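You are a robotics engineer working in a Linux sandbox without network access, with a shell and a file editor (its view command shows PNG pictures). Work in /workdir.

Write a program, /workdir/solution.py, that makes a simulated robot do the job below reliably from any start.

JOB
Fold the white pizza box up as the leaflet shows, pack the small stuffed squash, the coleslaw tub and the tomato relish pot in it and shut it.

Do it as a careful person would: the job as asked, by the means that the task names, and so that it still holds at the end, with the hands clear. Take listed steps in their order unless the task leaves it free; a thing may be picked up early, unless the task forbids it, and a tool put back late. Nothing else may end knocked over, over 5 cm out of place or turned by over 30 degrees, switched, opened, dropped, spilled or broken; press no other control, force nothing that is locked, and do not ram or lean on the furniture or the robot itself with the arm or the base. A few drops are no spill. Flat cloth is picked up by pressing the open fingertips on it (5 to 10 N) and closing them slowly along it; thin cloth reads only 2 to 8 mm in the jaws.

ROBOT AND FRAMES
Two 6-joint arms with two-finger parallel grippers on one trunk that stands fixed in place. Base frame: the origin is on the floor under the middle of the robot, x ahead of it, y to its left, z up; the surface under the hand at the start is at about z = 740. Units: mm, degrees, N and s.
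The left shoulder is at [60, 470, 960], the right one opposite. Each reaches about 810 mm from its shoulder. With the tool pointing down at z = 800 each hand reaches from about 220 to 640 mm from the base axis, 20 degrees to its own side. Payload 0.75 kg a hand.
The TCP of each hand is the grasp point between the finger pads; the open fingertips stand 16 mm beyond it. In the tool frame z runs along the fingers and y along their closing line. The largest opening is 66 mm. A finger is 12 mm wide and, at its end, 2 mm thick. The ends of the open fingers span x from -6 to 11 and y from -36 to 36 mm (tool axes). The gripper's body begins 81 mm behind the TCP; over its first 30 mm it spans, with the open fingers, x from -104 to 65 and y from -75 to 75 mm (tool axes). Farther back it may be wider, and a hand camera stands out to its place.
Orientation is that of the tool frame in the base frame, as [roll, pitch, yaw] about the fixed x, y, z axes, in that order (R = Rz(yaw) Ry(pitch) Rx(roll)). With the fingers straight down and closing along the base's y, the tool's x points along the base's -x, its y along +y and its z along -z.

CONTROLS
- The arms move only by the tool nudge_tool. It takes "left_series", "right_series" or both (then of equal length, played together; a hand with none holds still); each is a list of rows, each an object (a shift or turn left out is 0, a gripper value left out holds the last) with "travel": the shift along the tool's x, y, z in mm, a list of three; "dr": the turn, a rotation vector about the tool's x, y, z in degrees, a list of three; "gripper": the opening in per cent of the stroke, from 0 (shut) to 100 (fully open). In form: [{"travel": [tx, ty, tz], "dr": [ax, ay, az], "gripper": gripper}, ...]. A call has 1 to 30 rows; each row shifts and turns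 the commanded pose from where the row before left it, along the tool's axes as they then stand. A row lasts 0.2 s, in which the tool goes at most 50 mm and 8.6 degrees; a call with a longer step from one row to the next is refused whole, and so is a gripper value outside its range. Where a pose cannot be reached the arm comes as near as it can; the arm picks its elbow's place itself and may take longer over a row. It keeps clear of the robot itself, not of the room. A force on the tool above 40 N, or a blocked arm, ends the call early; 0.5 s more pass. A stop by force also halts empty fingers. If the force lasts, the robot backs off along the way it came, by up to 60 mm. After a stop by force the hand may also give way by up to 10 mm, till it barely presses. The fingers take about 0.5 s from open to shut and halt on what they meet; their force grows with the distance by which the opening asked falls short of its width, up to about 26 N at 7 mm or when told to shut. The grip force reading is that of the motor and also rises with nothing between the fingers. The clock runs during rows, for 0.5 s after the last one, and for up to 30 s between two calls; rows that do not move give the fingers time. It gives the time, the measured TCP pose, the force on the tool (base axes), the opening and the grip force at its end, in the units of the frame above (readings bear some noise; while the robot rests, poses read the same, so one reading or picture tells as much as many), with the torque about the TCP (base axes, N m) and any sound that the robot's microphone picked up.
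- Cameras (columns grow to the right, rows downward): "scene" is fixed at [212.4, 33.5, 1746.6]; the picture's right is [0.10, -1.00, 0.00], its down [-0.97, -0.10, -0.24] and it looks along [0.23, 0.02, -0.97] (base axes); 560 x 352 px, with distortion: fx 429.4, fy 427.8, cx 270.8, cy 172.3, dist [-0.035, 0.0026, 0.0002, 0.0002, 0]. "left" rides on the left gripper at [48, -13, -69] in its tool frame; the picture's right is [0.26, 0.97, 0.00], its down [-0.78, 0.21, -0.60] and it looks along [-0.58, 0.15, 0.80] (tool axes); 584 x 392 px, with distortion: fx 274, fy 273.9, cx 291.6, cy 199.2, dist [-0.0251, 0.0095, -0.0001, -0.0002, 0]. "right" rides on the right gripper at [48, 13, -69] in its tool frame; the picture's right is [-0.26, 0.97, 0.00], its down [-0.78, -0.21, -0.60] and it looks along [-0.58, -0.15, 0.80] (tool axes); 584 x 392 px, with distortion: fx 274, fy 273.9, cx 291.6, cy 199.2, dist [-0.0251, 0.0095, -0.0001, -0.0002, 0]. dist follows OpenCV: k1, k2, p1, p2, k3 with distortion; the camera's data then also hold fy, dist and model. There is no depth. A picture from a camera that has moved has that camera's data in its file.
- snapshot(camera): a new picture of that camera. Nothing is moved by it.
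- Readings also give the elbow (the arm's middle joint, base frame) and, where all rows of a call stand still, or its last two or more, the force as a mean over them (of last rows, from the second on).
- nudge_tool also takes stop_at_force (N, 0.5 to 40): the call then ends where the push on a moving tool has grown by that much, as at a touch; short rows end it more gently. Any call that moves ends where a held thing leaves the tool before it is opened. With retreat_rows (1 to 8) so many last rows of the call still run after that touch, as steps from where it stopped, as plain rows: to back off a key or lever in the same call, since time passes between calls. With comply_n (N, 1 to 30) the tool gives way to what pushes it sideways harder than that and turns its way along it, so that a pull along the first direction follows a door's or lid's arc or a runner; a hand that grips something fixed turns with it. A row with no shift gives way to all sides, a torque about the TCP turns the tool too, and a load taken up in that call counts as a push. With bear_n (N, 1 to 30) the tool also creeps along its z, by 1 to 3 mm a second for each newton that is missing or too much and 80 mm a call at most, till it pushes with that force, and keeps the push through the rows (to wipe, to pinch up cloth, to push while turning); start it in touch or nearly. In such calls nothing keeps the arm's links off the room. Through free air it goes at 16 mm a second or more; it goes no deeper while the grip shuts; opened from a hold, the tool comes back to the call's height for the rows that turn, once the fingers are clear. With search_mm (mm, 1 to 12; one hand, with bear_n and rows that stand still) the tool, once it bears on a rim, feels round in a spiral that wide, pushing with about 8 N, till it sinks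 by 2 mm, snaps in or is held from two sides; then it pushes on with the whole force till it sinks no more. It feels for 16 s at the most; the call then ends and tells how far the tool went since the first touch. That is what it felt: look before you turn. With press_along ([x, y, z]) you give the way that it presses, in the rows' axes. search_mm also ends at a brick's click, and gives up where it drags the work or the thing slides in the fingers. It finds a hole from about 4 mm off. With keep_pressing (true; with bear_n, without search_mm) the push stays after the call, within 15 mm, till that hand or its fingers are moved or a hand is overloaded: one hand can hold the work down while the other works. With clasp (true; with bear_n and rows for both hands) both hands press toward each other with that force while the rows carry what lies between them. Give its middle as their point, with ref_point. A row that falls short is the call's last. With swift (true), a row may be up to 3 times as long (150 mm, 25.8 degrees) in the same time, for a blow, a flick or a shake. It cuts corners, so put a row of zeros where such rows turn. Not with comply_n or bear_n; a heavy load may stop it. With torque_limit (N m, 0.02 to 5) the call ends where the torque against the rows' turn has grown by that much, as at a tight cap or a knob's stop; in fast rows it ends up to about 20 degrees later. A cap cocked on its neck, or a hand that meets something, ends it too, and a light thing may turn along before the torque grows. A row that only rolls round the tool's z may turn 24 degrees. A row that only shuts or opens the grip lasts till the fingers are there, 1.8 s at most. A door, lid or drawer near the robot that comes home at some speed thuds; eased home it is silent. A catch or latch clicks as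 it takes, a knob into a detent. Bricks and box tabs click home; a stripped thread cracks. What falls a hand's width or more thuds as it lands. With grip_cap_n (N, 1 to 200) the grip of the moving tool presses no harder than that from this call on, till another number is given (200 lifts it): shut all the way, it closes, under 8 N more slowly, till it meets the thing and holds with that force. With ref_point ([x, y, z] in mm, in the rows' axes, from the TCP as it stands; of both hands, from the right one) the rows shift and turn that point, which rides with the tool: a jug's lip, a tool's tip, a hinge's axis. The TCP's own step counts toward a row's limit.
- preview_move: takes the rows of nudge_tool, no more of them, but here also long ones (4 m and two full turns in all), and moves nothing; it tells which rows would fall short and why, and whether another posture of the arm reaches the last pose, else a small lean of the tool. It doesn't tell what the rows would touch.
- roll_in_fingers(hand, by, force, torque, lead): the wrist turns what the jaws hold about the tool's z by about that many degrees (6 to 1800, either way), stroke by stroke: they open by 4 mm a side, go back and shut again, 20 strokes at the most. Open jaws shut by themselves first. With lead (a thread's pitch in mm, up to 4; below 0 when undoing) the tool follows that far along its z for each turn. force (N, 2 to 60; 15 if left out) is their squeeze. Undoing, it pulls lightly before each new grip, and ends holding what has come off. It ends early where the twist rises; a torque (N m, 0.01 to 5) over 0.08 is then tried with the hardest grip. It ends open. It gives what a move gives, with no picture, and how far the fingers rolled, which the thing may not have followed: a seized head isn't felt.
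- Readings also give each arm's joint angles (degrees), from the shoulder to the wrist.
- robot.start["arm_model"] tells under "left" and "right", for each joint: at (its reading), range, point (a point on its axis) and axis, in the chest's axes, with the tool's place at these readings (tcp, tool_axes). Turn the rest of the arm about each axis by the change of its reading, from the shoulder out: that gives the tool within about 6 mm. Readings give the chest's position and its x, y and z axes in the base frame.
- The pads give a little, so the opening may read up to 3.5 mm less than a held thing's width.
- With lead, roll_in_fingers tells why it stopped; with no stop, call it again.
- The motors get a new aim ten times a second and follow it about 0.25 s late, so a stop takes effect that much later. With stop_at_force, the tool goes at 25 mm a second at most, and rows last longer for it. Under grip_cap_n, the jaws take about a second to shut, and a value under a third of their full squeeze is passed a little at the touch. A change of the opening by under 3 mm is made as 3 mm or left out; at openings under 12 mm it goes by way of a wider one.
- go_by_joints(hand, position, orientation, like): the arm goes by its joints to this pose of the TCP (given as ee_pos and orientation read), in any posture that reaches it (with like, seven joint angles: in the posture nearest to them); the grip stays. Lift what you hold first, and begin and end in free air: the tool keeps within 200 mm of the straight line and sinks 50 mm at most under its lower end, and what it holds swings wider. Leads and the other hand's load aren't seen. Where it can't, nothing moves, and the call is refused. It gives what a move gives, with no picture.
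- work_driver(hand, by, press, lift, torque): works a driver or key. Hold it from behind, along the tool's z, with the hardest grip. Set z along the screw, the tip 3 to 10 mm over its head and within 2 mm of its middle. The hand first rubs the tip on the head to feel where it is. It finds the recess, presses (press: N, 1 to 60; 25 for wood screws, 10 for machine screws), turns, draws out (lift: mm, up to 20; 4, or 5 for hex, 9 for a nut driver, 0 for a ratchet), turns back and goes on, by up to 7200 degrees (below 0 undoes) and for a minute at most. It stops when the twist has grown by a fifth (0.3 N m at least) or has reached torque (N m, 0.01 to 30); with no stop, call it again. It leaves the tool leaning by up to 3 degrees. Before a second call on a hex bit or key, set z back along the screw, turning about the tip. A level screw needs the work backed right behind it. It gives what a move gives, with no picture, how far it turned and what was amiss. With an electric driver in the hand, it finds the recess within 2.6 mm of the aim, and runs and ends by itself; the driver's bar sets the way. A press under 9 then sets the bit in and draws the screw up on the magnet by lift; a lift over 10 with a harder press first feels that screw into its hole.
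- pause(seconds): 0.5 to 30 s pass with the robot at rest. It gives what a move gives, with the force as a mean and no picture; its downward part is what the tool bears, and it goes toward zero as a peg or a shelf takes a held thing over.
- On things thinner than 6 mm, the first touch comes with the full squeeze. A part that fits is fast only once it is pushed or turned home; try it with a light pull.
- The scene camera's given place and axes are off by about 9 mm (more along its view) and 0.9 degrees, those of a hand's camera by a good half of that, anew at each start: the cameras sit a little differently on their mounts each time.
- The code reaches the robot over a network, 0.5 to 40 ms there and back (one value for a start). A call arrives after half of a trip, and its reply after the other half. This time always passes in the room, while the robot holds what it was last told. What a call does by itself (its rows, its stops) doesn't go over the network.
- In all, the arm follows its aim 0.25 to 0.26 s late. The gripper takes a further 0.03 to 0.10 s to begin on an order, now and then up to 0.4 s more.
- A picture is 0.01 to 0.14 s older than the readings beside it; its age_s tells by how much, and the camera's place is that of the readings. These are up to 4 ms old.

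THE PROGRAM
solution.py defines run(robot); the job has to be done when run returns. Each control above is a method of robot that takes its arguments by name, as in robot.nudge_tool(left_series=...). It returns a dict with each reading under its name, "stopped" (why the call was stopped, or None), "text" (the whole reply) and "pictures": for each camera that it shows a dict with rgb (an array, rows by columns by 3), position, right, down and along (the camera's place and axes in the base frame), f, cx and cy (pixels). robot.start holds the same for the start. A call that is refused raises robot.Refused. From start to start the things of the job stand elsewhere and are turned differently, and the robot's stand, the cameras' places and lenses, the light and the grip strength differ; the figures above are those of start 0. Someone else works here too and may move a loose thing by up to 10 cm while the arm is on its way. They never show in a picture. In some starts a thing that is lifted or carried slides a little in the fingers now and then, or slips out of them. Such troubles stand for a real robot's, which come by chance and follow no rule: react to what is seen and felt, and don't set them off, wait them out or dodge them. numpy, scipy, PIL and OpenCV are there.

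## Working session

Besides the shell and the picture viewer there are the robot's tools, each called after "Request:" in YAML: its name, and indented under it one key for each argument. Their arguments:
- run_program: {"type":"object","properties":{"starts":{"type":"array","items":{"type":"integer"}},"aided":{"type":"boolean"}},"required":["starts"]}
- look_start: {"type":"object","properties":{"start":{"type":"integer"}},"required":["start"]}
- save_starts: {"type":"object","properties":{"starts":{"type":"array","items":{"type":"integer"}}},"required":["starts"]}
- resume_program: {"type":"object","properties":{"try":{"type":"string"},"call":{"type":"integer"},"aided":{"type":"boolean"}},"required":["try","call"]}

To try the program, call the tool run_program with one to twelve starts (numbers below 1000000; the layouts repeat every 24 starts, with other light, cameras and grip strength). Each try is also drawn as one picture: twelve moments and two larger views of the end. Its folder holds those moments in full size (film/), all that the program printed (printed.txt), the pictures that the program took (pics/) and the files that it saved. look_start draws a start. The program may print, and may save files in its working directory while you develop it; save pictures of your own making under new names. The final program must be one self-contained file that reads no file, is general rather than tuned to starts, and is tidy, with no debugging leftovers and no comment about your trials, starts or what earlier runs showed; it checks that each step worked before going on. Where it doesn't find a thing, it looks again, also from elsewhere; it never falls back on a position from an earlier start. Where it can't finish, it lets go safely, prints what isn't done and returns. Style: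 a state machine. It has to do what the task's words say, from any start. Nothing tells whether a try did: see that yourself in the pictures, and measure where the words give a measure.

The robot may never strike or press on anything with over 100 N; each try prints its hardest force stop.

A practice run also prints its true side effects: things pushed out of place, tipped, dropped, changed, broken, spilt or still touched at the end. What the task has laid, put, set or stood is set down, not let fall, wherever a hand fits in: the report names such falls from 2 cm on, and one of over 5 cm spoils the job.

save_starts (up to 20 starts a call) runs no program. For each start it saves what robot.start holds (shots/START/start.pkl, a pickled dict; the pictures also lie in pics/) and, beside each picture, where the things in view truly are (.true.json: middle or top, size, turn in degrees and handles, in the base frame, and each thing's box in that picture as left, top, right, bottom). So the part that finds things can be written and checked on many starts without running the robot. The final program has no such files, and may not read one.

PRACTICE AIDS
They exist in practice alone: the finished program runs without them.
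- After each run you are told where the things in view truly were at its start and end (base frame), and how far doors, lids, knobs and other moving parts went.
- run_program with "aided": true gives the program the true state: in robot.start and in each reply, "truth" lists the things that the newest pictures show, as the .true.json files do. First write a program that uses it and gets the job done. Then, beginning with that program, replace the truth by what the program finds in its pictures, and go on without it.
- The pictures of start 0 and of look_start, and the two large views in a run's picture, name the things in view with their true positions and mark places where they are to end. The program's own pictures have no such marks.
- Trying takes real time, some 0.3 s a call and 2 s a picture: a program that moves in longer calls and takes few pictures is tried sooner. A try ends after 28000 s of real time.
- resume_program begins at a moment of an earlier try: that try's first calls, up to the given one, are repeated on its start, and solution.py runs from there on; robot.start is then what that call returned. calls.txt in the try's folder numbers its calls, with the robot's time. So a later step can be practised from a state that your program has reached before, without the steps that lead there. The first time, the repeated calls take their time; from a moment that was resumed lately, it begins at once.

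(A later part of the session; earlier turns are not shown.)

```bash
cd /workdir; cat src/f_work.py src/g_fold.py
```

```text
# ---------------------------------------------------------------- the workplace

# Doubts for a look: of the box's place and yaw, and of the camera's height and tilt.
HELD, NUDGED, LOST = (6, 2, .5, .5), (14, 4, 2, .5), (50, 14, 2, .5)
FROM_ABOVE = (14, 4, 10, 1), (110, 24, 10, 1)
ENOUGH, AMPLE = 25, 50  # mm to spare
# Places for a look at the box: heading from the arm's own, distance, height, tilt and roll.
VIEWPOINTS = ((30, 130, 170, -10, 0), (-30, 100, 170, -10, 0), (90, 100, 150, 0, 0), (40, 0, 95, 0, -35), (-50, 0, 95, 0, 35),
              (-90, 60, 150, 0, 0), (0, 160, 130, 15, 0), (30, 170, 140, 20, -20), (0, 130, 100, 25, 25),
              (-30, 170, 140, 20, 20), (-15, 130, 100, 25, -25), (0, 210, 180, 0, 0), (15, 220, 160, 5, -25))


class Step:
    """Something to do to the box. For planning it names its hands' key waypoints, by side, in the box's frame."""
    keys = more_keys = {}
    spots = ()  # where fingertips bear, which has to be on the table

    def margin(self, work, places):
        margins = [work.room.leeway(work.hands[side], ways, places) for side, ways in (*self.keys.items(), *self.more_keys.items())]
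        if self.spots:
            margins.append(work.room.footing(self.spots, places) + 12)
        return np.min(margins, 0)


class Drag(Step):
    """Press on the middle of the flat blank and draw it over the table."""
    PRESS, STEERS = 9, False

    def __init__(self, heading):
        self.way = Way(vec(0, -72, CARD), lean(heading, 0))
        self.keys, self.spots = {1: [self.way]}, [self.way.point]

    def carry(self, work, path):
        hand = work.right
        work.approach(hand, self.way.shifted(Z * 80))
        work.glide(hand, work.placed([self.way.shifted(Z * 8)]))
        work.touch(hand, self.way._replace(push=-Z * self.PRESS))
        onward = unit(np.gradient([box.centre for box in path], axis=0) + 1e-6)
        work.move(hand, [self.way.placed(box)._replace(push=self.PRESS * (.45 * pull - Z)) for box, pull in zip(path, onward)], step=25)
        work.box = path[-1]
        work.withdraw(hand, [self.way, self.way.shifted(Z * 80)])


class Slide(Step):
    """Pinch a wall that stands and steer the box by it."""
    STEERS = True

    def __init__(self, point, across):
        self.way = Way(point, frame(-Z, across), 24)
        self.keys = {1: [self.way, self.way.shifted(Z * 60)]}

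    def carry(self, work, path):
        hand, above = work.right, self.way.shifted(Z * 60)._replace(width=OPEN)
        pinched = self.way._replace(width=4, grip=0)
        work.park([work.left], work.ceiling())
        work.approach(hand, above)
        work.home_in(hand, work.placed([self.way.shifted(Z * 34)]), within=2.5)
        work.glide(hand, work.placed([self.way]))
        work.move(hand, work.placed([pinched] * 3), grip_cap_n=200)
        if 1 < hand.opening < 12:
            work.move(hand, [pinched.shifted(Z).placed(box) for box in path], step=25)
            work.box = path[-1]
        work.withdraw(hand, [self.way.shifted(Z)] * 2 + [self.way.shifted(Z * 34), above])


class Workplace(Body):
    """The robot together with what it knows of the box and the room."""

    def __init__(self, robot):
        super().__init__(robot)
        self.box = Box(vec(420, -150, TABLE), 0)
        self.room = self.scene_camera = None
        self.setbacks = 0  # in a row; each leads to another of the options for a step
        self.items, self.packed, self.misses = {}, {}, []  # foods on the table, where packed ones stood, false sightings

    # -- seeing

    def scene_view(self, picture):
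        given = vec(*picture["position"]), squared_up(np.array([picture[k] for k in ("right", "down", "along")]).T)
        return View(picture, *(self.scene_camera or given), self.box.centre)

    @staticmethod
    def hand_view(hand, picture, joints=None):
        (tcp, axes), (eye, lens) = hand.pose(joints), hand.camera
        return View(picture, tcp + axes @ eye, axes @ lens, tcp)

    def fit(self, view, doubts):
        """The best fit to a view, searched for ever more widely until one is convincing; None without a good one."""
        raised = CARRIED @ np.abs(self.box.angles) > 8
        expected, fits = self.box._replace(doubts=np.maximum(self.box.doubts, np.where(raised, 2, .7))), []
        for doubt in doubts:
            fits.append(locate(view, expected, doubt))
            if fits[-1].good() and fits[-1].share > .75:
                break
        return max((fit for fit in fits if fit.good()), key=lambda fit: fit.score, default=None)

    def see(self, hand, doubts=(NUDGED, LOST)):
        """Bring the box, and the hand's height and tilt, up to date from its camera; tells whether that worked."""
        view = self.hand_view(hand, self.picture(hand.name))
        fit = self.fit(view, doubts)
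        if fit:
            self.box = fit.box
            hand.raised(fit.view.pivot[2] - view.pivot[2])
            hand.twist = fit.view.axes @ view.axes.T @ hand.twist
        return fit

    def align(self, hand):
        """Make a hand agree with the other one about where the box is."""
        known = self.box
        if self.see(hand):
            tcp = hand.pose()[0]
            apart = known.at(*self.box.local(tcp)) - tcp
            if norm(apart) > 15:
                raise Setback("the box was not where it had been")
            hand.amends, hand.twist = hand.amends + apart, known.axes @ self.box.axes.T @ hand.twist
            self.box = self.box._replace(centre=known.centre, yaw=known.yaw)

    def decide(self, hand, shapes):
        """Of the shapes that the box may now have, take the one that the pictures bear out best."""
        self.box = shapes[0]
        for way in [None, *itertools.islice(self.viewpoints(hand, max(map(self.ceiling, shapes))), 3)]:
            if way:
                self.travel(hand, way, max(map(self.ceiling, shapes)))
            view, fits = self.hand_view(hand, self.picture(hand.name)), []
            for self.box in shapes:
                fits.append(self.fit(view, [NUDGED]))
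            best = max(filter(None, fits), key=lambda fit: fit.score, default=None)
            if best and best.share > .72 and best.score > 25:
                self.box = best.box
                return
        self.box = shapes[0]
        self.find(hand)

    def see_from_above(self):
        """Look for the box with the fixed camera, with both hands out of the way."""
        self.park(self.hands.values(), self.ceiling())
        picture = self.picture("scene")
        return self.fit(self.scene_view(picture), FROM_ABOVE), picture

    def moved_meanwhile(self):
        """Glance at the box from above, with the hands where they are; tells whether it is somewhere else now."""
        fit = self.fit(self.scene_view(self.picture("scene")), FROM_ABOVE)
        moved = fit and fit.share > .7 and (norm(fit.box.centre - self.box.centre) > 12 or abs(fit.box.yaw - self.box.yaw) > 6)
        if moved:
            self.box = self.box._replace(centre=fit.box.centre, yaw=fit.box.yaw)
        return moved

    def viewpoints(self, hand, top=0):
        """Waypoints from which a hand sees the box from different sides, with its wrist in different postures."""
        target = self.box.at(0, -30, 0)
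        bearing, top = atand(*(target - SHOULDER[hand.side])[1::-1]), max(top, self.ceiling())
        for swing, back, height, tilt, roll in VIEWPOINTS:
            heading = bearing + swing * hand.side
            ahead = vec(cosd(heading), sind(heading), 0)
            way = Way(target - back * ahead + Z * max(height, top + 10), turn(ahead * roll * hand.side) @ lean(heading, tilt))
            clear = self.room is None or self.room.clearance(hull_of(way)).min() > 15
            if clear and hand.spare(way.tcp()[None], way.axes[None]) > 8 and way.point[0] > PLATFORM_FRONT + 50:
                yield way

    def find(self, hand, unsure=()):
        """Look for the box from other viewpoints, then from above, until it is found and these creases are known."""
        for way in itertools.islice(self.viewpoints(hand), 3):
            self.travel(hand, way, self.ceiling())
            if self.see(hand) and all(self.box.doubts[panel] < 4 for panel in unsure):
                return
        fit = self.see_from_above()[0]
        if not fit:
            self.box = self.box._replace(doubts=np.where(self.box.angles > 5, np.maximum(self.box.doubts, 8), 2))
            raise Setback("the box is not to be seen")
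        self.box = fit.box

    def spot(self, hand, food, near, reach):
        """Look for a food with a hand's camera, and note where it stands."""
        view = self.hand_view(hand, self.picture(hand.name))
        return self.note(view, Spotter(view, food).best(vec(*near[:2], TABLE + BOARD), reach, self.shunned(food)), .55)

    def shunned(self, food):
        return self.misses + [self.box.at(*other.packed().foot) for other in self.packed if other != food]

    def note(self, view, item, least):
        """Take a likely sighting as known, standing in the box, on the bare table or on the board."""
        if item.score < least:
            return None
        around = view.pixels(item.seated(TABLE).foot + Spotter.ROUND * (item.food.width / 2 + 12))
        bare = np.mean(view.sample(view.green, around[None]) > .55) > .4
        self.items[item.food] = item.seated(TABLE + (CARD if self.box.holds(item.foot) else 0 if bare else BOARD))
        return self.items[item.food]

    def lose(self, food):
        self.items.pop(food, None)

    def check_packing(self):
        """From above, a food that shows better elsewhere than in its place is not packed after all."""
        self.park(self.hands.values(), self.ceiling())
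        view = self.scene_view(self.picture("scene"))
        for food in list(self.packed):
            spotter, place = Spotter(view, food), self.box.at(*food.packed().foot)
            item = spotter.best(TABLE_MIDDLE, 400, self.shunned(food))
            if not self.box.holds(item.foot) and self.note(view, item, max(.75, spotter.best(place, 24).score + .15)):
                del self.packed[food]

    def find_food(self, foods):
        """Look for these foods from above, then with the hands' cameras across the table."""
        self.park(self.hands.values(), self.ceiling())
        view = self.scene_view(self.picture("scene"))
        for food in foods:
            self.note(view, Spotter(view, food).best(TABLE_MIDDLE, 400, self.shunned(food)), .72)
        for side, heading in ((-1, -25), (-1, -55), (-1, 0), (1, 55), (1, 25)):
            if all(food in self.items for food in foods):
                return
            hand, ahead = self.hands[side], vec(cosd(heading), sind(heading), 0)
            self.travel(hand, Way(SHOULDER[side] + 370 * ahead + Z * 30, lean(heading, -5)), 250)
            for food in set(foods) - set(self.items):
                self.spot(hand, food, SHOULDER[side] + 500 * ahead, 240)
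        if any(food not in self.items for food in foods):
            self.misses = []
            raise Setback("some of the food is not to be seen")

    # -- calibration

    def survey(self):
        """Find the blank, calibrate the right arm and the fixed camera on it, and map the table."""
        self.scene_camera = None
        before = self.see_from_above()[0]
        if not before:
            self.box = self.box.moved(self.box.axes @ vec(0, 40, 0))
            self.find(self.right)
            raise Setback("the box is not to be seen from above")
        self.box = before.box
        views = self.calibrate(self.right)
        known, self.box = self.box, before.box
        after, picture = self.see_from_above()
        if not after or norm(after.box.centre - before.box.centre) > 6:
            raise Setback("the box was moved")
        view, self.box = after.view.carried(after.box, known), known
        self.scene_camera = view.eye, view.axes
        self.room = Room(known, views + [view, self.scene_view(self.robot.start["pictures"]["scene"])])

    def calibrate(self, hand):
        """Find a camera's mount and its arm's joint offsets from pictures of the box. Returns their views."""
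        shots = []
        for way in itertools.islice(self.viewpoints(hand), 6):
            self.travel(hand, way, max(self.ceiling(), 95))
            shots.append((hand.joints, self.picture(hand.name)))
        agreed, camera = max((camera_mount(hand.side, picture) for _, picture in shots),
                             key=lambda result: result[0], default=(0, None))
        if agreed < .7:
            raise Setback(f"the {hand.name} fingers are not to be made out")
        hand.camera, sightings = camera, []
        for joints, picture in shots:
            view = self.hand_view(hand, picture, joints)
            expected = self.box._replace(doubts=np.minimum(self.box.doubts, 1.5))
            fit = max((locate(view.nudged(0, tilt), expected, (16, 3, 6, 3))
                       for tilt in itertools.product((-4, 0, 4), repeat=2)), key=lambda fit: fit.score)
            fit = refine(fit.view, fit.box._replace(angles=expected.angles, doubts=expected.doubts / 2), fit.box,
                         (30, 10, 30, 10), (4, 3, 2))
            if fit.good():
                sightings.append((joints, fit))
        if len(sightings) < 3:
            raise Setback(f"the {hand.name} camera does not show the box well enough")
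        self.box = hand.calibrate(sightings, self.box, known=self.room is not None)
        return [fit.view.carried(fit.box, self.box) for _, fit in sightings]

    # -- working at the box

    def placed(self, ways):
        return [way.placed(self.box) for way in ways]

    def ceiling(self, box=None):
        """A height at which the fingertips pass over the box and the food."""
        return max(75, outline_of(box or self.box)[:, 2].max() + 22)

    def approach(self, hand, way):
        """Take a hand to a waypoint over the box and look there."""
        aimed = way.placed(self.box)
        self.travel(hand, aimed, self.ceiling())
        if not self.see(hand):
            self.find(hand)
            self.travel(hand, aimed, self.ceiling())
        if norm(way.placed(self.box).point - aimed.point) > 22:
            raise Setback("the box was not where it had been")

    def withdraw(self, hand, ways, bent=()):
        """Leave the box along the waypoints and look at what has become of it, and of these creases."""
        ways = self.placed(ways)
        if not self.move(hand, ways + ways[-1:], free=True):
            self.glide(hand, ways[-1:] * 2)
        if not self.see(hand) or any(self.box.doubts[panel] > 4 for panel in bent):
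            self.find(hand, bent)

    def expect(self, panel, angle, beside=()):
        """Allow for a crease having been bent to rest at about this angle, or less, and for its neighbours yielding."""
        before = self.box.angles[panel]
        self.box = self.box.bent(panel, (before + 3 * angle) / 4, 4 + .4 * abs(angle - before))
< truncated lines 297-449 >
... 5)  # splayed by the floor
        else:
            reached = self.bend(work, rest, level)
        self.straighten(work, rest)
        work.expect(crease.panel, max(rest, .58 * (reached - 8)), crease.beside)
        work.withdraw(hand, [self.way(3, OPEN), self.way(3, OPEN, up=5, aside=-4),
                             self.way(0, OPEN, up=work.ceiling() + 10, aside=-4)], [crease.panel])

    def land(self, work):
        """Set the inner fingertip down and check where; returns the tilt at which the stroke begins."""
        hand, aside = work.right, self.ASIDE
        for _ in range(3):
            rest = work.box.angles[self.crease.panel]
            self.inset = min(self.widest(rest) - 4, self.DEEPEST)
            if rest < 7:
                work.home_in(hand, work.placed([self.way(-2, OPEN, up=16, aside=aside), self.way(-7, OPEN, up=11)]))
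                level = self.rock(work)
            else:
                work.home_in(hand, work.placed([self.way(0, OPEN, up=10, aside=aside), self.way(0, OPEN, up=6)]))
                work.touch(hand, self.way(0, OPEN, 16))
                level = 0
            work.see(hand, [HELD])
            self.inset = (self.middle - work.box.local(hand.tip(-self.finger))) @ self.out
            if 4 < self.inset < self.widest(work.box.angles[self.crease.panel]) + 1 and (rest >= 7 or level < -.6):
                work.bear(hand, work.placed([self.way(level, OPEN, self.PRESS)]))
                return level
            work.move(hand, work.placed([self.way(0, OPEN), self.way(0, OPEN, up=10)]))
            aside = 0
        raise Setback("the fingers do not come down across the crease")

    def rock(self, work):
        """Touch the table with the outer fingertip and the card with the inner; returns the tilt at which both touch."""
        hand = work.right
        work.bear(hand, work.placed([self.way(-7, OPEN, up=5), self.way(-7, OPEN, 20, up=5)]))
        outer = hand.tip(self.finger)[2]
        work.bear(hand, work.placed([self.way(1, OPEN, 20)]))
        inner = hand.tip(-self.finger)[2]
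        hand.raised(TABLE + CARD - inner)
        return np.degrees((outer - inner) / OPEN)

    def bend(self, work, rest, level):
        """Pinch the edge and lean inward about the inner fingertip; returns about how far the panel got."""
        hand, goal = work.right, self.crease.goal
        steepest, squeeze = self.crease.first if rest < 7 else (self.STEEPEST, self.crease.squeeze)
        tilts, slack = np.arange(10, steepest + 1), np.clip(self.inset, 6, 11)
        top = tilts[min(np.searchsorted(self.carried(rest, tilts), goal), len(tilts) - 1)]
        ways = []
        for tilt in np.linspace(level, top, 10):
            angle = min(goal, self.carried(rest, tilt), tilt + max(45, rest + (goal - top - rest) * tilt / top))
            width = self.span(angle, tilt)
            ways.append(self.way(tilt, width - 2 * bool(ways), self.PRESS, grip=max(width - slack, self.span(goal, tilt) - 3)))
        work.bear(hand, work.placed(ways[:1] * 3), grip_cap_n=squeeze)
        if not work.bear(hand, work.placed(ways[1:])):
            return (rest + angle) / 2
        if goal > 100 and angle > top + 42:
            widths = np.linspace(hand.opening, self.span(goal, top), 5)[[1, 2, 3, 4, 4]]
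            work.move(hand, work.placed([self.way(top, width, self.PRESS) for width in widths]), swing=6, grip_cap_n=14)
            angle = goal
        if self.crease.hold and angle > goal - 10:
            work.wait(self.crease.hold)
        return angle

    def sweep(self, work, goal, radius, hold):
        """Fold a standing panel over with the outer fingertip on its face."""
        poses = [(15, 62), (28, 54)]
        for angle in np.linspace(110, goal, 6):
            out, up = self.inset + radius * cosd(angle) + 2.4 * sind(angle), radius * sind(angle) - 2.4 * cosd(angle) - 1.4
            poses.append((min(self.STEEPEST, atand(up, out)), np.hypot(out, up)))
        if work.bear(work.right, work.placed([self.way(*pose, self.PRESS - 2) for pose in poses]), grip_cap_n=200):
            work.wait(hold)
            work.move(work.right, work.placed([self.way(tilt, width + 3, 18) for tilt, width in poses[-2:0:-1]]))
        return goal

    def straighten(self, work, rest):
        """Let the panel spring back and stand the hand upright again, still holding the card down."""
        hand = work.right
        along = hand.pose()[1][:, 2] @ work.box.axes
        top, width = max(atand(along @ self.out, -along[2]), 1), hand.opening
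        ways = [self.way(top, width, 20, grip=width + 4)]
        for share in np.linspace(1, 0, int(top / 8) + 2)[1:]:
            ways.append(self.way(top * share, OPEN - max(0, 62 - width) * share ** (4 if rest < 7 else 1.4), 18))
        work.move(hand, work.placed(ways))


class WallStroke(Stroke):
    """The front wall is raised by its top corner. Once it is upright, the inner finger eases the roll back open a little."""
    STEEPEST, ASIDE = 45, 12

    def bend(self, work, rest, level):
        reached, hand = super().bend(work, rest, level), work.right
        for side in SIDES.values():
            work.box = work.box.bent(side, min(work.box.angles[side], 78), 5)  # the ears ride up on the wall
        if reached > 76:
            ways = work.placed([self.way(tilt, self.span(reached + 2 * (tilt < 20), tilt), self.PRESS)
                                for tilt in (40, 33, 26, 19, 12, 6, 3)])
            if work.bear(hand, ways[:4], each=2, grip_cap_n=10) and work.bear(hand, ways[4:], each=2, grip_cap_n=14):
                work.wait(8)
            work.box = work.box.bent(TOP, 64, 5)
        return reached


class Orbit(Step):
    """One fingertip holds the floor down near a corner while the other goes round it and pushes the ear in, low down.

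    Places are given from the corner: along the flat ear, inward, and with a lean that keeps the finger off the ear's top.
    """
    ANCHOR, PRESS, HOLD, REST = (-30, 25), 23, 3, 66
    PATH = [(12, -26, 6), (29, -4, 14), (30, 4, 14), (29, 12, 14), (25.5, 20, 12), (20, 26.5, 9), (12.5, 32, 6),
            (4, 35, 3), (-5.5, 36, 0), (-16, 33.5, 0)]
    BACK = [(-5.5, 36, 0), (4, 36, 0), (22, 25, 0)]

    def __init__(self, corner, finger):
        self.corner, self.finger = corner, finger
        self.keys = {1: [self.way(self.PATH[0], up=75)] + [self.way(place) for place in self.PATH[:2] + self.PATH[3::3]]}
        self.spots = [self.keys[1][1].point]

    @classmethod
    def options(cls, corner):
        return [cls(corner, finger) for finger in (1, -1)]

    def way(self, place, press=0, up=0):
        (sx, sy), (along, inward, leaning) = self.corner, place
        anchor = vec(sx * (SIDE_X - self.ANCHOR[1]), sy * (EAR_Y + self.ANCHOR[0]), CARD)
        span = vec(-sx * (inward - self.ANCHOR[1]), sy * (along - self.ANCHOR[0]), 0)
        closing, onward = unit(span), sx * sy * np.cross(Z, unit(span))
        if np.cross(self.finger * closing, -Z) @ onward < 0:
            leaning *= 1.6
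        axes = turn(np.cross(closing, Z) * 4.5) @ frame(onward * sind(leaning) - Z * cosd(leaning), self.finger * closing)
        return Way(anchor + Z * (up + 5 * sind(leaning)), axes, min(OPEN, norm(span)), -self.finger, -Z * press)

    def carry_out(self, work):
        hand, ear, first, last = work.right, EARS[self.corner], self.PATH[0], self.BACK[-1]
        work.approach(hand, self.way(first, up=work.ceiling()))
        work.home_in(hand, work.placed([self.way(first, up=8)]))
        work.touch(hand, self.way(first, 16))
        if work.move(hand, work.placed([self.way(place, self.PRESS) for place in self.PATH]), grip_cap_n=200):
            work.wait(self.HOLD)
        work.move(hand, work.placed([self.way(place, self.PRESS - 4) for place in self.BACK]))
        work.expect(ear, self.REST, [SIDES[self.corner[0]]])
        above = self.way(last, up=work.ceiling())
        work.withdraw(hand, [self.way(last), above, above._replace(width=OPEN)], [ear])


class SecondOrbit(Orbit):
    """A back ear is folded almost onto its side, so that it stays square and the back wall can rise behind it."""
    ANCHOR, PRESS, HOLD, REST = (-22, 63), 20, 5, 99
    PATH = [(37, 32, 0), (24, 33, 0), (10, 35, 0), (-5, 35, 0), (-18, 32, 0), (-28, 27, 0), (-32, 24, 0)]
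    BACK = [(-28, 27, 0), (-18, 32, 0), (-5, 35, 0), (10, 35, 0), (22, 33, 0)]


class Lock(Step):
    """Push the front wall upright, roll its inner wall over the ears and squeeze the tabs into their slots."""

    def __init__(self, x, finger):
        self.x, self.finger = x, finger
        self.keys = {1: [self.way(125, 110, -20, OPEN), self.way(30, 50, -20, OPEN), self.way(10, 45, 18, 50),
                         self.way(25, 10, 12, 30)]}

    @classmethod
    def options(cls):
        return [cls(-10, 1), cls(10, -1)]

    def way(self, y, z, tilt, width, press=0, pull=0, outer=False, grip=None):
        """A waypoint of the inner fingertip, or of the outer one."""
        return Way(vec(self.x, y, z), about(0, tilt) @ frame(-Z, Y * self.finger), width,
                   self.finger if outer else -self.finger, -Z * press - Y * pull, grip)

    def go(self, work, *ways, **options):
        return work.move(work.right, work.placed(ways), step=6, swing=6, **options)

    def where(self, work, outer=False):
        return work.box.local(work.right.tip(self.finger if outer else -self.finger))[1:]

    def carry_out(self, work):
        hand = work.right
        work.approach(hand, self.way(*self.first_touch(work.box) + (22, 35), -20, OPEN))
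        if not (self.push_up(work) and self.free_ears(work)):
            self.give_up(work)
            return
        self.roll_over(work)
        work.heard = ""
        self.seat(work)
        seated = 6.5 < hand.opening < 11.5
        y, z = self.where(work, outer=True)
        shift = y - WALL_Y - 2
        self.go(work, *[self.way(y + 4, z, 3, 30 if seated else OPEN, outer=True)] * 3)
        work.box = work.box.moved(work.box.axes @ Y * shift)
        if "click" in work.heard:
            for panel, angle in ((FRONT, 89.5), (TOP, 82.5), (INNER, 96.5), *((p, 89) for p in (*SIDES.values(), *FRONT_EARS))):
                work.box = work.box.bent(panel, angle, 1.5)
        else:
            self.expect_loose(work, 30)
        rising = self.way(WALL_Y + 6, 110, 0, 30 if seated else OPEN, outer=True)
        work.withdraw(hand, [rising, rising._replace(width=OPEN)], [FRONT])

    def give_up(self, work):
        """Let the walls spring back."""
        y, z = self.where(work)
        work.box = work.box.moved(work.box.axes @ Y * (y - 52))
        self.expect_loose(work, 4)
        work.withdraw(work.right, [self.way(52, z + 4, -15, OPEN), self.way(80, 85, -15, OPEN), self.way(95, 115, -10, OPEN)], [FRONT])

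    @staticmethod
    def expect_loose(work, inner):
        work.box = work.box.bent(FRONT, 44, 12).bent(TOP, 72, 8).bent(INNER, inner, 3 + inner / 3)
        for panel, angle in (*((side, 86) for side in SIDES.values()), *((ear, 80) for ear in FRONT_EARS)):
            work.box = work.box.bent(panel, angle, 6)

    @staticmethod
    def first_touch(box):
        wall, inner = box.angles[FRONT], box.angles[[FRONT, TOP, INNER]].sum()
        return vec(WALL_Y + WALL * cosd(wall) + 46 * cosd(inner) + 2.4 * sind(inner),
                   CARD / 2 + WALL * sind(wall) + 46 * sind(inner) - 2.4 * cosd(inner))

    def push_up(self, work):
        """The inner fingertip draws the box along by the inner wall while it takes that down onto the ears.

        This raises the front wall; tells whether it came up far enough.
        """
        y, z = self.first_touch(work.box)
        work.home_in(work.right, work.placed([self.way(y + 14, z - 6, -20, OPEN)]), within=2.5)
        self.go(work, self.way(y + 1, z - 8, -20, OPEN), self.way(y - 26, z - 13, -20, OPEN, 1, 1), self.way(y - 46, 65, -20, OPEN, 2, 1),
                self.way(y - 66, 60, -17, OPEN, 3, 2), grip_cap_n=200)
        self.go(work, self.way(y - 80, 56, -15, OPEN, 4, 3), self.way(y - 89, 53, -12, OPEN, 6, 3))
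        self.go(work, self.way(y - 91, 52, -12, OPEN, 13, 4))
        if self.where(work)[1] > 51:
            self.go(work, self.way(y - 98, 55, -12, OPEN, 6, 4), self.way(y - 108, 51, -12, OPEN, 14, 5))
        return 40 < self.where(work)[1] < 53

    def free_ears(self, work):
        """The outer fingertip feels for the wall's top and holds it, while the inner one lets the ears spring back.

        Tells whether the wall stayed up.
        """
        hand = work.right
        y, z = self.where(work)
        hand.settle(-Z * 14)
        self.go(work, *(self.way(y, z, -12, width, 14, 2) for width in (60, 54, 48, 42, 36, 32, 32, 32, 32)), grip_cap_n=4)
        wide, narrow = hand.opening + 4, hand.opening - 7
        over, onto = np.degrees((vec(58, 50.5) - self.where(work)[1]) / hand.opening)
        poses = (-12, wide), (over, wide), (over, narrow), (over, narrow)
        self.go(work, *(self.way(y, z, *pose, 14, 2) for pose in poses), self.way(y, z, onto, narrow, 16, 2), grip_cap_n=200)
        y, z = self.where(work, outer=True)
        self.go(work, self.way(y, z, onto - 3, narrow, 24, 6, True), self.way(y - 3, z, -12, narrow, 24, 9, True))
        self.go(work, *[self.way(y - 7, z, -16, narrow - 4, 24, 9, True)] * 2)
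        if self.where(work, outer=True)[1] < min(z - 3.5, 46.5):
            return False
        self.go(work, self.way(y - 7, z, 0, narrow - 4, 22, 7, True), self.way(y - 7, z, 8, narrow - 4, 18, 5, True))
        return True

    def roll_over(self, work):
        """The outer finger steps off the top to hang outside, and the inner one takes the inner wall down to it."""
        hand = work.right
        (y, z), width = self.where(work), hand.opening
        hand.settle(-Z * 14)
        self.go(work, self.way(y, z - 2, 18, width, 13, 2), *[self.way(y, z - 2, 18, width + 16, 13, 2)] * 2,
                self.way(y, z - 4, 0, width + 12, 13, 2))
        (y, z), radius = self.where(work), width - 2
        hinge = y + np.sqrt(max(1, radius ** 2 - (WALL + CARD - z) ** 2))
        for angle, tilt, press, slack in ((210, 0, 13, 2), (220, 1, 13, 1), (230, 2, 12, 0), (240, 2, 11, -1),
                                          (250, 3, 9, -2), (260, 4, 7, -2)):
            inward, down = -radius * cosd(angle) - 1.4 * sind(angle), -radius * sind(angle) + 1.4 * cosd(angle)
            self.go(work, self.way(hinge - inward, WALL + CARD / 2 - down, tilt, 8.2 + inward + slack, press))

    def seat(self, work):
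        """The tabs jam on the floor short of their slots; rocking the squeezed wall walks them on."""
        hand = work.right
        y = self.where(work, outer=True)[0]
        for tilts in ((5, 5, 5, 5), *[(13, 13, -5, -5, 5)] * 5):
            self.go(work, *(self.way(y, 20, tilt, 12, outer=True, grip=0) for tilt in tilts))
            if hand.opening < 11.5:
                break
        self.go(work, *[self.way(y, 13, 3, 12, outer=True, grip=0)] * 2)
```

```bash
cd /workdir; sed -n 290,372p src/f_work.py; sed -n 1,75p src/g_fold.py
```

```text
        if not self.see(hand) or any(self.box.doubts[panel] > 4 for panel in bent):
            self.find(hand, bent)

    def expect(self, panel, angle, beside=()):
        """Allow for a crease having been bent to rest at about this angle, or less, and for its neighbours yielding."""
        before = self.box.angles[panel]
        self.box = self.box.bent(panel, (before + 3 * angle) / 4, 4 + .4 * abs(angle - before))
        for other in beside:
            self.box = self.box.bent(other, self.box.angles[other], 5)

    def touch(self, hand, way):
        """Press a fingertip on the card at a waypoint, which tells the hand's true height."""
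        way = way.placed(self.box)
        self.move(hand, [way._replace(push=NOWHERE), way])
        hand.raised(way.point[2] - hand.tip(way.finger)[2])

    # -- planning

    def margins(self, options, places):
        return np.array([step.margin(self, places) for step in options])

    def choose(self, tasks, later=()):
        """A step that has room for one of the tasks, each a list of options. The box is moved if there is none."""
        for _ in range(4):
            margins = [self.margins(options, Places.of(self.box))[:, 0] for options in tasks]
            best = max(margin.max() for margin in margins)
            if best >= ENOUGH or not self.make_room(tasks, later, best):
                break
        if best < 0:
            return None
        options, margin = next(pair for pair in zip(tasks, margins) if pair[1].max() >= min(best, ENOUGH))
        ranked = [index for index in np.argsort(-np.minimum(margin, AMPLE), kind="stable") if margin[index] >= min(best, ENOUGH)]
        return options[ranked[self.setbacks % len(ranked)]]

    def carriers(self):
        """The ways in which the box can be moved in its present shape."""
        angles = self.box.angles
        walls = [(vec(sx * (SIDE_X + 27 * cosd(angles[side])), y, 28), X) for sx, side in SIDES.items()
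                 if angles[side] > 65 for y in ((40,) if angles[BACK] > 15 else (0, -40, 40))]
        if front_locked(self.box):
            walls += [(vec(x, WALL_Y - 3, 28), Y) for x in (-10, -55)]
        return ([Slide(point, across * way_round) for point, across in walls for way_round in (1, -1)]
                + [Drag(heading) for heading in (90, 0, -90) if angles[BACK] < 15])

    def make_room(self, tasks, later, margin):
        """Move the box toward where the tasks have more room than this margin; tells whether there is such a place."""
        carriers = self.carriers()
        places = Places.around(self.box, any(carrier.STEERS for carrier in carriers))
        berth = self.room.berth(self.box, places)
        passable = berth > min(0, berth[0] - 3)
        places, berth = places.some(passable), berth[passable]
        count = len(berth)
        effort, previous = self.roads(carriers, places)
        now, afterwards = ([np.clip(self.margins(options, places).max(0), -20, AMPLE) for options in group]
                           for group in (tasks, later))
        best = np.max(now, 0)
        remote = np.maximum(norm((places.centres - (400, -170, TABLE)) * (1.5, 1, 1)) - 130, 0)
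        worth = (2 * best + .3 * sum(now) + .25 * sum(afterwards) + .5 * np.minimum(berth, 30)
                 - .035 * effort[:count] - .12 * remote)
        worth[(best < max(margin, 0) + 6) | (berth < 0)] = -np.inf
        if not np.isfinite(worth.max()):
            return False
        nodes = [worth.argmax()]
        while previous[nodes[0]] > 0:
            nodes.insert(0, previous[nodes[0]])
        leg = places.some(np.array(list(itertools.takewhile(lambda node: node >= count, nodes))) % count)
        for values in (*leg, *leg):
            values[1:-1] = (values[:-2] + values[1:-1] + values[2:]) / 3
        carriers[nodes[0] // count - 1].carry(self, [self.box._replace(centre=centre, yaw=yaw) for centre, yaw in zip(*leg)])
        return True

    def roads(self, carriers, places):
        """The least effort to get the box to each place, and the way there. Each carrier adds a layer of nodes."""
        count, (a, b, apart) = len(places.yaws), places.neighbours()
        links = []
        for layer, (carrier, margin) in enumerate(zip(carriers, self.margins(carriers, places)), 1):
            strain, held = 1 + np.clip(30 - margin, 0, 25) / 10, np.flatnonzero(margin > 8)
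            road = (margin[a] > 8) & (margin[b] > 8) & (carrier.STEERS | (np.abs(places.yaws[a] - places.yaws[b]) < 1))
            links += [(held, held + layer * count, (130 if carrier.STEERS else 190) + 30 * strain[held]),
                      (a[road] + layer * count, b[road] + layer * count, 1 + (apart * (strain[a] + strain[b]) / 2)[road])]
        first, second, effort = map(np.concatenate, zip(*links))
        graph = csr_matrix((effort, (first, second)), shape=(count * (len(carriers) + 1),) * 2)
        return csgraph.dijkstra(graph, directed=False, indices=0, return_predecessors=True)


# ---------------------------------------------------------------- folding

class Crease(NamedTuple):
    """How a panel is bent up. Card springs back by about half, so it is bent well past where it is to rest."""
    panel: int
    length: float
    places: tuple  # along the crease
    rest: float  # the least angle at which it has to stay
    goal: float  # of a stroke
    hold: float = 0
    sweep: tuple = ()  # goal, radius and hold of the stroke that folds a panel over once it stands
    beside: tuple = ()
    first: tuple = (30, 12)  # tilt and squeeze of the first stroke, in which only friction holds the edge
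    squeeze: float = 9


FRONT_EARS = (NEAR_FRONT_EAR, FAR_FRONT_EAR)
SIDE_CREASES = [Crease(side, 48.6, (0, -45, 45), 79, 132, 0, (165, 30, 8), (EARS[sx, -1], EARS[sx, 1]))
                for sx, side in SIDES.items()]
# Squeezed harder, the roll buckles at the inner wall's crease instead.
ROLL_CREASE = Crease(TOP, 53, (-10, 15), 71, 135, 2, (150, 28, 3), (INNER, *FRONT_EARS), (44, 8), 8)
# The stroke that takes the front wall upright has to begin from well up.
WALL_CREASE = Crease(FRONT, 51, (-10, 15), 25, 66, beside=(TOP, INNER, NEAR_SIDE, FAR_SIDE, *FRONT_EARS))
UPRIGHT_CREASE = WALL_CREASE._replace(rest=43, goal=86, hold=22)
LID_CREASES = [*(Crease(wing, 40.2, (0, -25, 25), 41, 88, 5) for wing in WINGS.values()),
               Crease(FLAP, 40.5, (0, -45, 45), 97, 125, 0, (178, 27, 10))]


class Stroke(Step):
    """The open fingers straddle a crease: the inner one holds the card down, the outer one takes the panel's edge up."""
    PRESS, STEEPEST, DEEPEST = 25, 47, 46
    ASIDE = 6

    def __init__(self, crease, along, finger):
        panel = PANELS[crease.panel]
        self.crease, self.finger = crease, finger
        self.out, self.axis = panel.out, np.cross(panel.out, Z)
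        self.middle = panel.crease + along * self.axis + Z * CARD / 2
        self.inset = 14  # of the inner fingertip, from the crease
        self.keys, self.spots = {1: [self.way(-7, OPEN, aside=self.ASIDE / 2)]}, [self.middle + self.out * (crease.length + 5)]
        self.inset = 40
        self.keys[1] += [self.way(0, OPEN, up=75), self.way(24, 50), self.way(self.STEEPEST, 40)]

    @classmethod
    def options(cls, crease):
        return [cls(crease, along, finger) for along in crease.places for finger in (1, -1)]

    def way(self, tilt, width, press=0, up=0, aside=0, grip=None):
        return Way(self.middle + self.out * (aside - self.inset) + Z * up, turn(self.axis * tilt) @ frame(-Z, self.out * self.finger),
                   width, -self.finger, -Z * press - self.out * 2 * (press > 20), grip)

    def widest(self, rest):
        """The inset at which the outer finger just clears the edge of a panel at this angle."""
        return OPEN - self.crease.length * (cosd(rest) - .1 * sind(rest))

    def span(self, angle, tilt):
        """The opening with the panel at this angle and its edge on the outer finger, which tapers."""
        length, inset = self.crease.length, self.inset
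        height = length * sind(angle - tilt) - inset * sind(tilt)
        return inset * cosd(tilt) + length * cosd(angle - tilt) - .1 * height + CARD / 2 * abs(sind(angle - tilt))

    def carried(self, rest, tilt):
        """The panel's angle if its edge stays where it first met the outer finger."""
        return tilt + np.degrees(np.arcsin(np.minimum(1, self.inset * sind(tilt) / self.crease.length + sind(rest))))

    def carry_out(self, work):
        hand, crease = work.right, self.crease
        self.inset = min(self.widest(work.box.angles[crease.panel]) - 4, self.DEEPEST)
        work.approach(hand, self.way(0, OPEN, up=work.ceiling(), aside=self.ASIDE))
        level = self.land(work)
        rest = work.box.angles[crease.panel]
        if crease.sweep and rest > 52:
            reached = self.sweep(work, *crease.sweep)
```

```bash
cd /workdir; cat src/h_lid.py src/j_main.py
```

```text
# ---------------------------------------------------------------- the lid

def by_lid(x, along, out, back, total):
    """A point along the lid from its crease and out from its inner face, with the back wall and the lid at these angles."""
    return (vec(x, -WALL_Y - WALL * cosd(back), CARD / 2 + WALL * sind(back))
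            + along * vec(0, -cosd(total), sind(total)) + out * vec(0, sind(total), cosd(total)))


class RaiseLid(Step):
    """The left hand holds the floor down. The right one lifts the lid by a wing, then takes it in the fork of its
    fingers and leans it far over the box, so that it stays standing."""
    PRESS, FARTHEST = 18, 152

    def __init__(self, box, heading, tilt, wing, finger):
        ahead = vec(cosd(heading), sind(heading), 0)
        self.anchor = Way(vec(-20, 5, CARD), frame(ahead * sind(tilt) - Z * cosd(tilt), -ahead), 0)
        self.wing, self.finger, self.flat = wing, finger, lid_angle(box) < 14
        self.keys = {-1: [self.anchor.shifted(Z * 90), self.anchor, self.retreat()],
                     1: [self.fork(22, back=90)] + [self.fork(angle) for angle in (22, 60, 97, 125, self.FARTHEST)]}
        self.more_keys = {1: [self.pinch(0, 50, 95), self.pinch(0, 50), self.pinch(62)]} if self.flat else {}

    @classmethod
    def options(cls, box):
        return [cls(box, *anchor, wing, finger) for anchor in ((-79, 28), (-58, 36)) for wing in (1, -1) for finger in (1, -1)]

    def retreat(self):
        return self.anchor.shifted(vec(-10, 170, 135))

    def pinch(self, angle, width=3, height=9, inset=2):
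        return Way(by_lid(self.wing * (LID_X - inset), 75, height, angle, angle), about(0, -.45 * angle) @ frame(-Z, -X),
                   width, self.wing, grip=0 if width <= 3 else None)

    def fork(self, angle, width=OPEN, off=0, down=0, back=0):
        """The lower fingertip lies on the lid's outer face, and the flap between the fingers."""
        axes = about(0, np.clip(160 - angle, 12, 75)) @ frame(-Z, Y * self.finger)
        point = by_lid(0, 113 + np.clip((70 - angle) / 3, 0, 15), -CARD / 2 - off, min(angle, 90), angle)
        return Way(point - back * axes[:, 2], axes, width, -self.finger, down * vec(0, cosd(angle), -sind(angle)))

    def carry_out(self, work):
        left = work.left
        work.park([work.right], work.ceiling())
        if not left.calibrated:
            work.calibrate(left)
        work.approach(left, self.anchor.shifted(Z * 90)._replace(width=OPEN))
        work.glide(left, work.placed([self.anchor.shifted(Z * 60), self.anchor.shifted(Z * 10)]), grip_cap_n=200)
        work.touch(left, self.anchor._replace(push=-Z * self.PRESS))
        if self.flat:
            self.lift(work)
        self.lean_over(work)
        for panel, angle, doubt in ((BACK, 46, 7), (LID, 30, 7), (NEAR_WING, 38, 6), (FAR_WING, 38, 6), (FLAP, 103, 3)):
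            work.box = work.box.bent(panel, angle, doubt)
        work.park([work.right], work.ceiling() + 15)
        work.glide(left, [left.here()._replace(width=OPEN)] * 3)
        if not work.see(left) or work.box.doubts[[BACK, LID]].max() > 4:
            work.find(left, (BACK, LID))

    def lift(self, work):
        hand = work.right
        work.approach(hand, self.pinch(0, OPEN, 95, 6))
        work.home_in(hand, work.placed([self.pinch(0, 52, 50, 6), self.pinch(0, 52, 9, 6)]))
        closing = [self.pinch(0, *way) for way in ((36, 6, 4), (28, 7, 3), (20, 8), (12, 9))]
        work.move(hand, work.placed(closing + [self.pinch(0)] * 4), grip_cap_n=200)
        if not 1 < hand.opening < 7:
            raise Setback("the lid's wing is not between the fingers")
        if not work.move(hand, work.placed([self.pinch(angle) for angle in (10, 20, 30, 40, 50, 62)]), step=12, grip_cap_n=16):
            work.box = work.box.bent(BACK, 10, 8)
            raise Setback("the lid's wing slipped away")
        work.wait(4)
        work.move(hand, work.placed([self.pinch(angle) for angle in (50, 40, 32)]), step=20)
        work.move(hand, work.placed([self.pinch(32, width, inset=5) for width in (15, 30, 45, 50)]))
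        work.box = work.box.bent(BACK, 21, 6).bent(WINGS[self.wing], 50, 4)
        work.withdraw(hand, [self.pinch(32, 50, inset=5).shifted(Z * 50), self.pinch(0, OPEN, 160, 5)])
        if lid_angle(work.box) < 14:
            raise Setback("the lid has not come up")

    def lean_over(self, work):
        hand, left, start = work.right, work.left, lid_angle(work.box)
        work.travel(hand, self.fork(start, off=9, back=90).placed(work.box), work.ceiling() + 30)
        work.home_in(hand, work.placed([self.fork(start, off=9, back=55)]), within=2.5)
        work.glide(hand, work.placed([self.fork(start, off=9)]), step=20)
        work.move(hand, work.placed([self.fork(angle) for angle in np.linspace(start, 97, 9)]), step=15, free=True)
        work.move(hand, work.placed([self.fork(97, 46)] * 2 + [self.fork(97, 46, down=8)]), grip_cap_n=200)
        work.move(left, work.placed([self.anchor, self.anchor.shifted(-85 * self.anchor.axes[:, 2]), self.retreat()]))
        onward = ((105, 46, 7), (115, 46, 5), (125, 46, 3), (135, 50, 0), (145, 50, 0), (self.FARTHEST, 50, 0))
        if work.move(hand, work.placed([self.fork(angle, width, down=down) for angle, width, down in onward]), step=12):
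            work.wait(10)
        work.move(hand, work.placed([self.fork(angle, 52) for angle in (140, 130, 120)]
                                    + [self.fork(angle, off=.9 * (120 - angle)) for angle in (110, 100, 90, 80)]
                                    + [self.fork(80, off=36, back=60)]), step=15)


class Clasp(Step):
    """With shut fingers, each hand lays a wing in by its edge, and both bring the lid down between them.

    Near the end the fingers roll inward from the wings' edges onto the lid's, so that the walls can pass.
    """
    ALONG, LEAD, DRIFT, OUT, ROLLED = 105, 7, 19, 26.5, 147

    def __init__(self, box):
        self.back, self.start = box.angles[BACK], lid_angle(box)
        self.wings = {side: box.angles[wing] for side, wing in WINGS.items()}
        self.keys = {side: [self.lookout(side), self.on_wing(side, self.start, 0, gap=45),
                            self.on_wing(side, self.start, .7), self.on_wing(side, 105, .7), self.on_wing(side, 122, 1),
                            self.on_wing(side, self.ROLLED, 1), self.on_lid(side, 173, 9), self.on_lid(side, 173, 12, gap=25, up=70)]
                     for side in WINGS}

    def point(self, x, along, out, total):
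        share = np.clip((total - self.start) / (135 - self.start), 0, 1)
        return by_lid(x, along, out, self.back + (90 - self.back) * share, total) + Y * self.DRIFT * share

    @staticmethod
    def axes(side, total, out):
        trail = np.interp(total, [77, 110, 150, 175], [36, 28, 8, 0])
        return frame(-vec(side * sind(out), -cosd(out) * sind(trail), cosd(out) * cosd(trail)), -X)

    def lookout(self, side):
        return Way(vec(side * 185, -110, 225), self.axes(side, 175, self.OUT))

    def on_wing(self, side, total, share, press=0, gap=0):
        wing = self.wings[side] + (93 - self.wings[side]) * share
        x = LID_X + 40 * cosd(wing) + CARD / 2 * sind(wing) + 1.1 + gap
        return Way(self.point(side * x, self.ALONG, 40 * sind(wing) + self.LEAD, total), self.axes(side, total, self.OUT),
                   0, push=-X * side * press)

    def on_lid(self, side, total, out, press=0, gap=0, up=0):
        fingers = self.axes(side, self.ROLLED, self.OUT)[:, 2]
        depth = (40 + self.LEAD + CARD / 2) / (fingers @ vec(0, sind(self.ROLLED), cosd(self.ROLLED)))
        along = self.ALONG - depth * (fingers @ vec(0, -cosd(self.ROLLED), sind(self.ROLLED)))
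        axes = self.axes(side, total, out)
        contact = self.point(side * (LID_X + CARD / 2 + gap), along, -CARD / 2, total) + Z * up
        return Way(contact + axes @ vec(0, -side * (2.08 + .434 * depth), depth), axes, 0, push=-X * side * press)

    def both(self, work, way, poses, **options):
        return work.go({hand: work.placed([way(side, *pose) for pose in poses]) for side, hand in work.hands.items()}, **options)

    def carry_out(self, work):
        work.approach(work.right, self.lookout(1))
        work.travel(work.left, self.lookout(-1).placed(work.box), work.ceiling())
        work.align(work.left)
        self.__init__(work.box)
        for side, hand in work.hands.items():
            work.home_in(hand, work.placed([self.on_wing(side, self.start, 0, gap=gap) for gap in (45, 12)]), grip_cap_n=200)
        laying = [(self.start, share, press) for share, press in ((0, 0), (.15, 0), (.3, 1), (.45, 2), (.6, 3), (.7, 4))]
        rising = [(total, .7, 5) for total in np.linspace(self.start, max(self.start, 110), 6)[1:]]
        tucking = [(114, .8, 6), (118, .9, 7)] + [(total, 1, 8) for total in range(122, self.ROLLED + 1, 5)]
        rolling = [(self.ROLLED + k, out, 8) for k, out in enumerate((21, 15, 9))] + [(total, 9, 8) for total in (154, 159, 164, 169, 173)]
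        stages = ([(self.on_wing, laying), (self.on_wing, rising)] + [(self.on_wing, [pose] * 2) for pose in tucking]
                  + [(self.on_lid, [pose] * 2) for pose in rolling])
        if not all(self.both(work, way, poses) for way, poses in stages):
            work.box = work.box.bent(BACK, 60, 14).bent(LID, 45, 14)
            raise Setback("the lid would not come down")
        self.both(work, self.on_lid, [(173, 9, 4), (173, 9), (173, 9, 0, 15), (173, 12, 0, 25, 70)])
        work.park([work.left], 90)
        work.glide(work.right, [work.right.here().shifted(Z * 40)._replace(width=OPEN)])
        shut = work.box.bent(BACK, 87, 3).bent(LID, 77, 6).bent(NEAR_WING, 89, 2).bent(FAR_WING, 89, 2)
        work.decide(work.right, [shut, work.box.bent(BACK, 55, 10).bent(LID, 42, 10)])


class Press(Step):
    """Push the lid down until it is flush with the walls."""
    SPOT = vec(0, 52, WALL + CARD)

    def __init__(self, heading, tilt):
        self.way = Way(self.SPOT, lean(heading, tilt), 0)
        self.keys = {1: [self.way.shifted(Z * 85), self.way]}

    @classmethod
    def options(cls):
        return [cls(heading, tilt) for tilt in (0, 18) for heading in (90, 135, 45, 0, 180)]

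    def carry_out(self, work):
        hand, above = work.right, self.way.shifted(Z * 85)._replace(width=OPEN)
        work.approach(hand, above)
        work.home_in(hand, work.placed([self.way.shifted(Z * 62)]), grip_cap_n=200)
        work.move(hand, work.placed([self.way]), step=8)
        for press in (3, 6, 9, 13, 17):
            if work.box.local(hand.tip())[2] > self.SPOT[2] + 1.5:
                work.move(hand, work.placed([self.way._replace(push=-Z * press)]))
        work.wait(8)
        work.box = work.box.bent(BACK, 89, 2).bent(LID, 88, 5)
        work.withdraw(hand, [self.way, self.way.shifted(Z * 40), above], [LID])


# ---------------------------------------------------------------- the job

class Job:
    """The state machine. A state looks at what is left to do, does one piece of it and names the state that follows."""

    PATIENCE = 18

    def __init__(self, robot):
        self.work = Workplace(robot)

    def run(self, state="survey"):
        visits = collections.Counter()
        while state != "done":
            visits[state] += 1
            if visits[state] > self.PATIENCE:
                print(f"Not done: the job got no further than '{state.replace('_', ' ')}'.")
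                break
            try:
                state = getattr(self, state)()
                self.work.setbacks = 0
            except (Setback, self.work.robot.Refused) as trouble:
                print(f"{state.replace('_', ' ')}: {trouble}")
                visits[state] += 1
                self.work.setbacks += 1
                self.work.let_go()

    def step(self, tasks, later=()):
        """Carry out a step for one of the tasks; tells whether there was any."""
        if tasks:
            step = self.work.choose(tasks, later)
            if not step:
                raise Setback("there is no room to work at the box")
            step.carry_out(self.work)
        return bool(tasks)

    def strokes(self, creases, kind=Stroke):
        """Tasks for the creases that do not stand yet, the most advanced first."""
        angles = self.work.box.angles
        return [kind.options(crease) for crease in sorted(creases, key=lambda crease: -angles[crease.panel])
                if angles[crease.panel] + angles[INNER] * (crease.panel == TOP) < crease.rest]

    def orbits(self, kind, corners):
        return [kind.options(corner) for corner in corners if self.work.box.angles[EARS[corner]] < kind.REST - 12]

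    def survey(self):
        self.work.survey()
        return "raise_sides"

    def raise_sides(self):
        return "raise_sides" if self.step(self.strokes(SIDE_CREASES), self.orbits(Orbit, EARS)) else "turn_ears"

    def turn_ears(self):
        return "turn_ears" if self.step(self.orbits(Orbit, EARS), [Lock.options()]) else "crease_roll"

    def crease_roll(self):
        return "crease_roll" if self.step(self.strokes([ROLL_CREASE]), [Lock.options()]) else "raise_front"

    def raise_front(self):
        return "raise_front" if self.step(self.strokes([WALL_CREASE], WallStroke), [Lock.options()]) else "set_front"

    def set_front(self):
        self.step([WallStroke.options(UPRIGHT_CREASE)], [Lock.options()])
        return "lock_front" if self.work.box.angles[FRONT] > UPRIGHT_CREASE.rest else "raise_front"

    def lock_front(self):
        if not front_locked(self.work.box):
            self.step([Lock.options()])
        return "square_ears" if front_locked(self.work.box) else "raise_front"

    def square_ears(self):
        tasks = self.orbits(SecondOrbit, [(-1, -1), (1, -1)])
        return "square_ears" if self.step(tasks, self.strokes(LID_CREASES)) else "bend_flaps"

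    def bend_flaps(self):
        later = [RaiseLid.options(self.work.box)]
        return "bend_flaps" if self.step(self.strokes(LID_CREASES), later) else "raise_lid"

    def raise_lid(self):
        if lid_angle(self.work.box) > 62:
            return "pack"
        self.step([RaiseLid.options(self.work.box)])
        return "raise_lid"

    def pack(self):
        work = self.work
        left = [food for food in FOODS if food not in work.packed]
        if not left:
            work.check_packing()
            return "tuck_lid" if len(work.packed) == len(FOODS) else "pack"
        if any(food not in work.items for food in left):
            work.find_food([food for food in left if food not in work.items])
        tasks = [task for task in (Pack.options(work, work.items[food]) for food in left) if task]
        steps = (work.choose([task], tasks[index + 1:]) for index, task in enumerate(tasks))
        step = next(filter(None, steps), None) or Fetch.option(work, work.items[left[0]])
        if not step:
            work.lose(left[0])
            raise Setback(f"the {left[0].name} is out of reach")
        step.carry_out(work)
        return "pack"

    def tuck_lid(self):
        if lid_angle(self.work.box) > 145:
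            return "press_lid"
        self.step([[Clasp(self.work.box)]])
        return "tuck_lid"

    def press_lid(self):
        angle = lid_angle(self.work.box)
        if angle > 174 or angle <= 145:
            return "clear_hands" if angle > 145 else "tuck_lid"
        self.step([Press.options()])
        return "press_lid"

    def clear_hands(self):
        self.work.park(self.work.hands.values(), self.work.ceiling())
        print("The box is folded, packed and shut.")
        return "done"


def run(robot):
    Job(robot).run()
```

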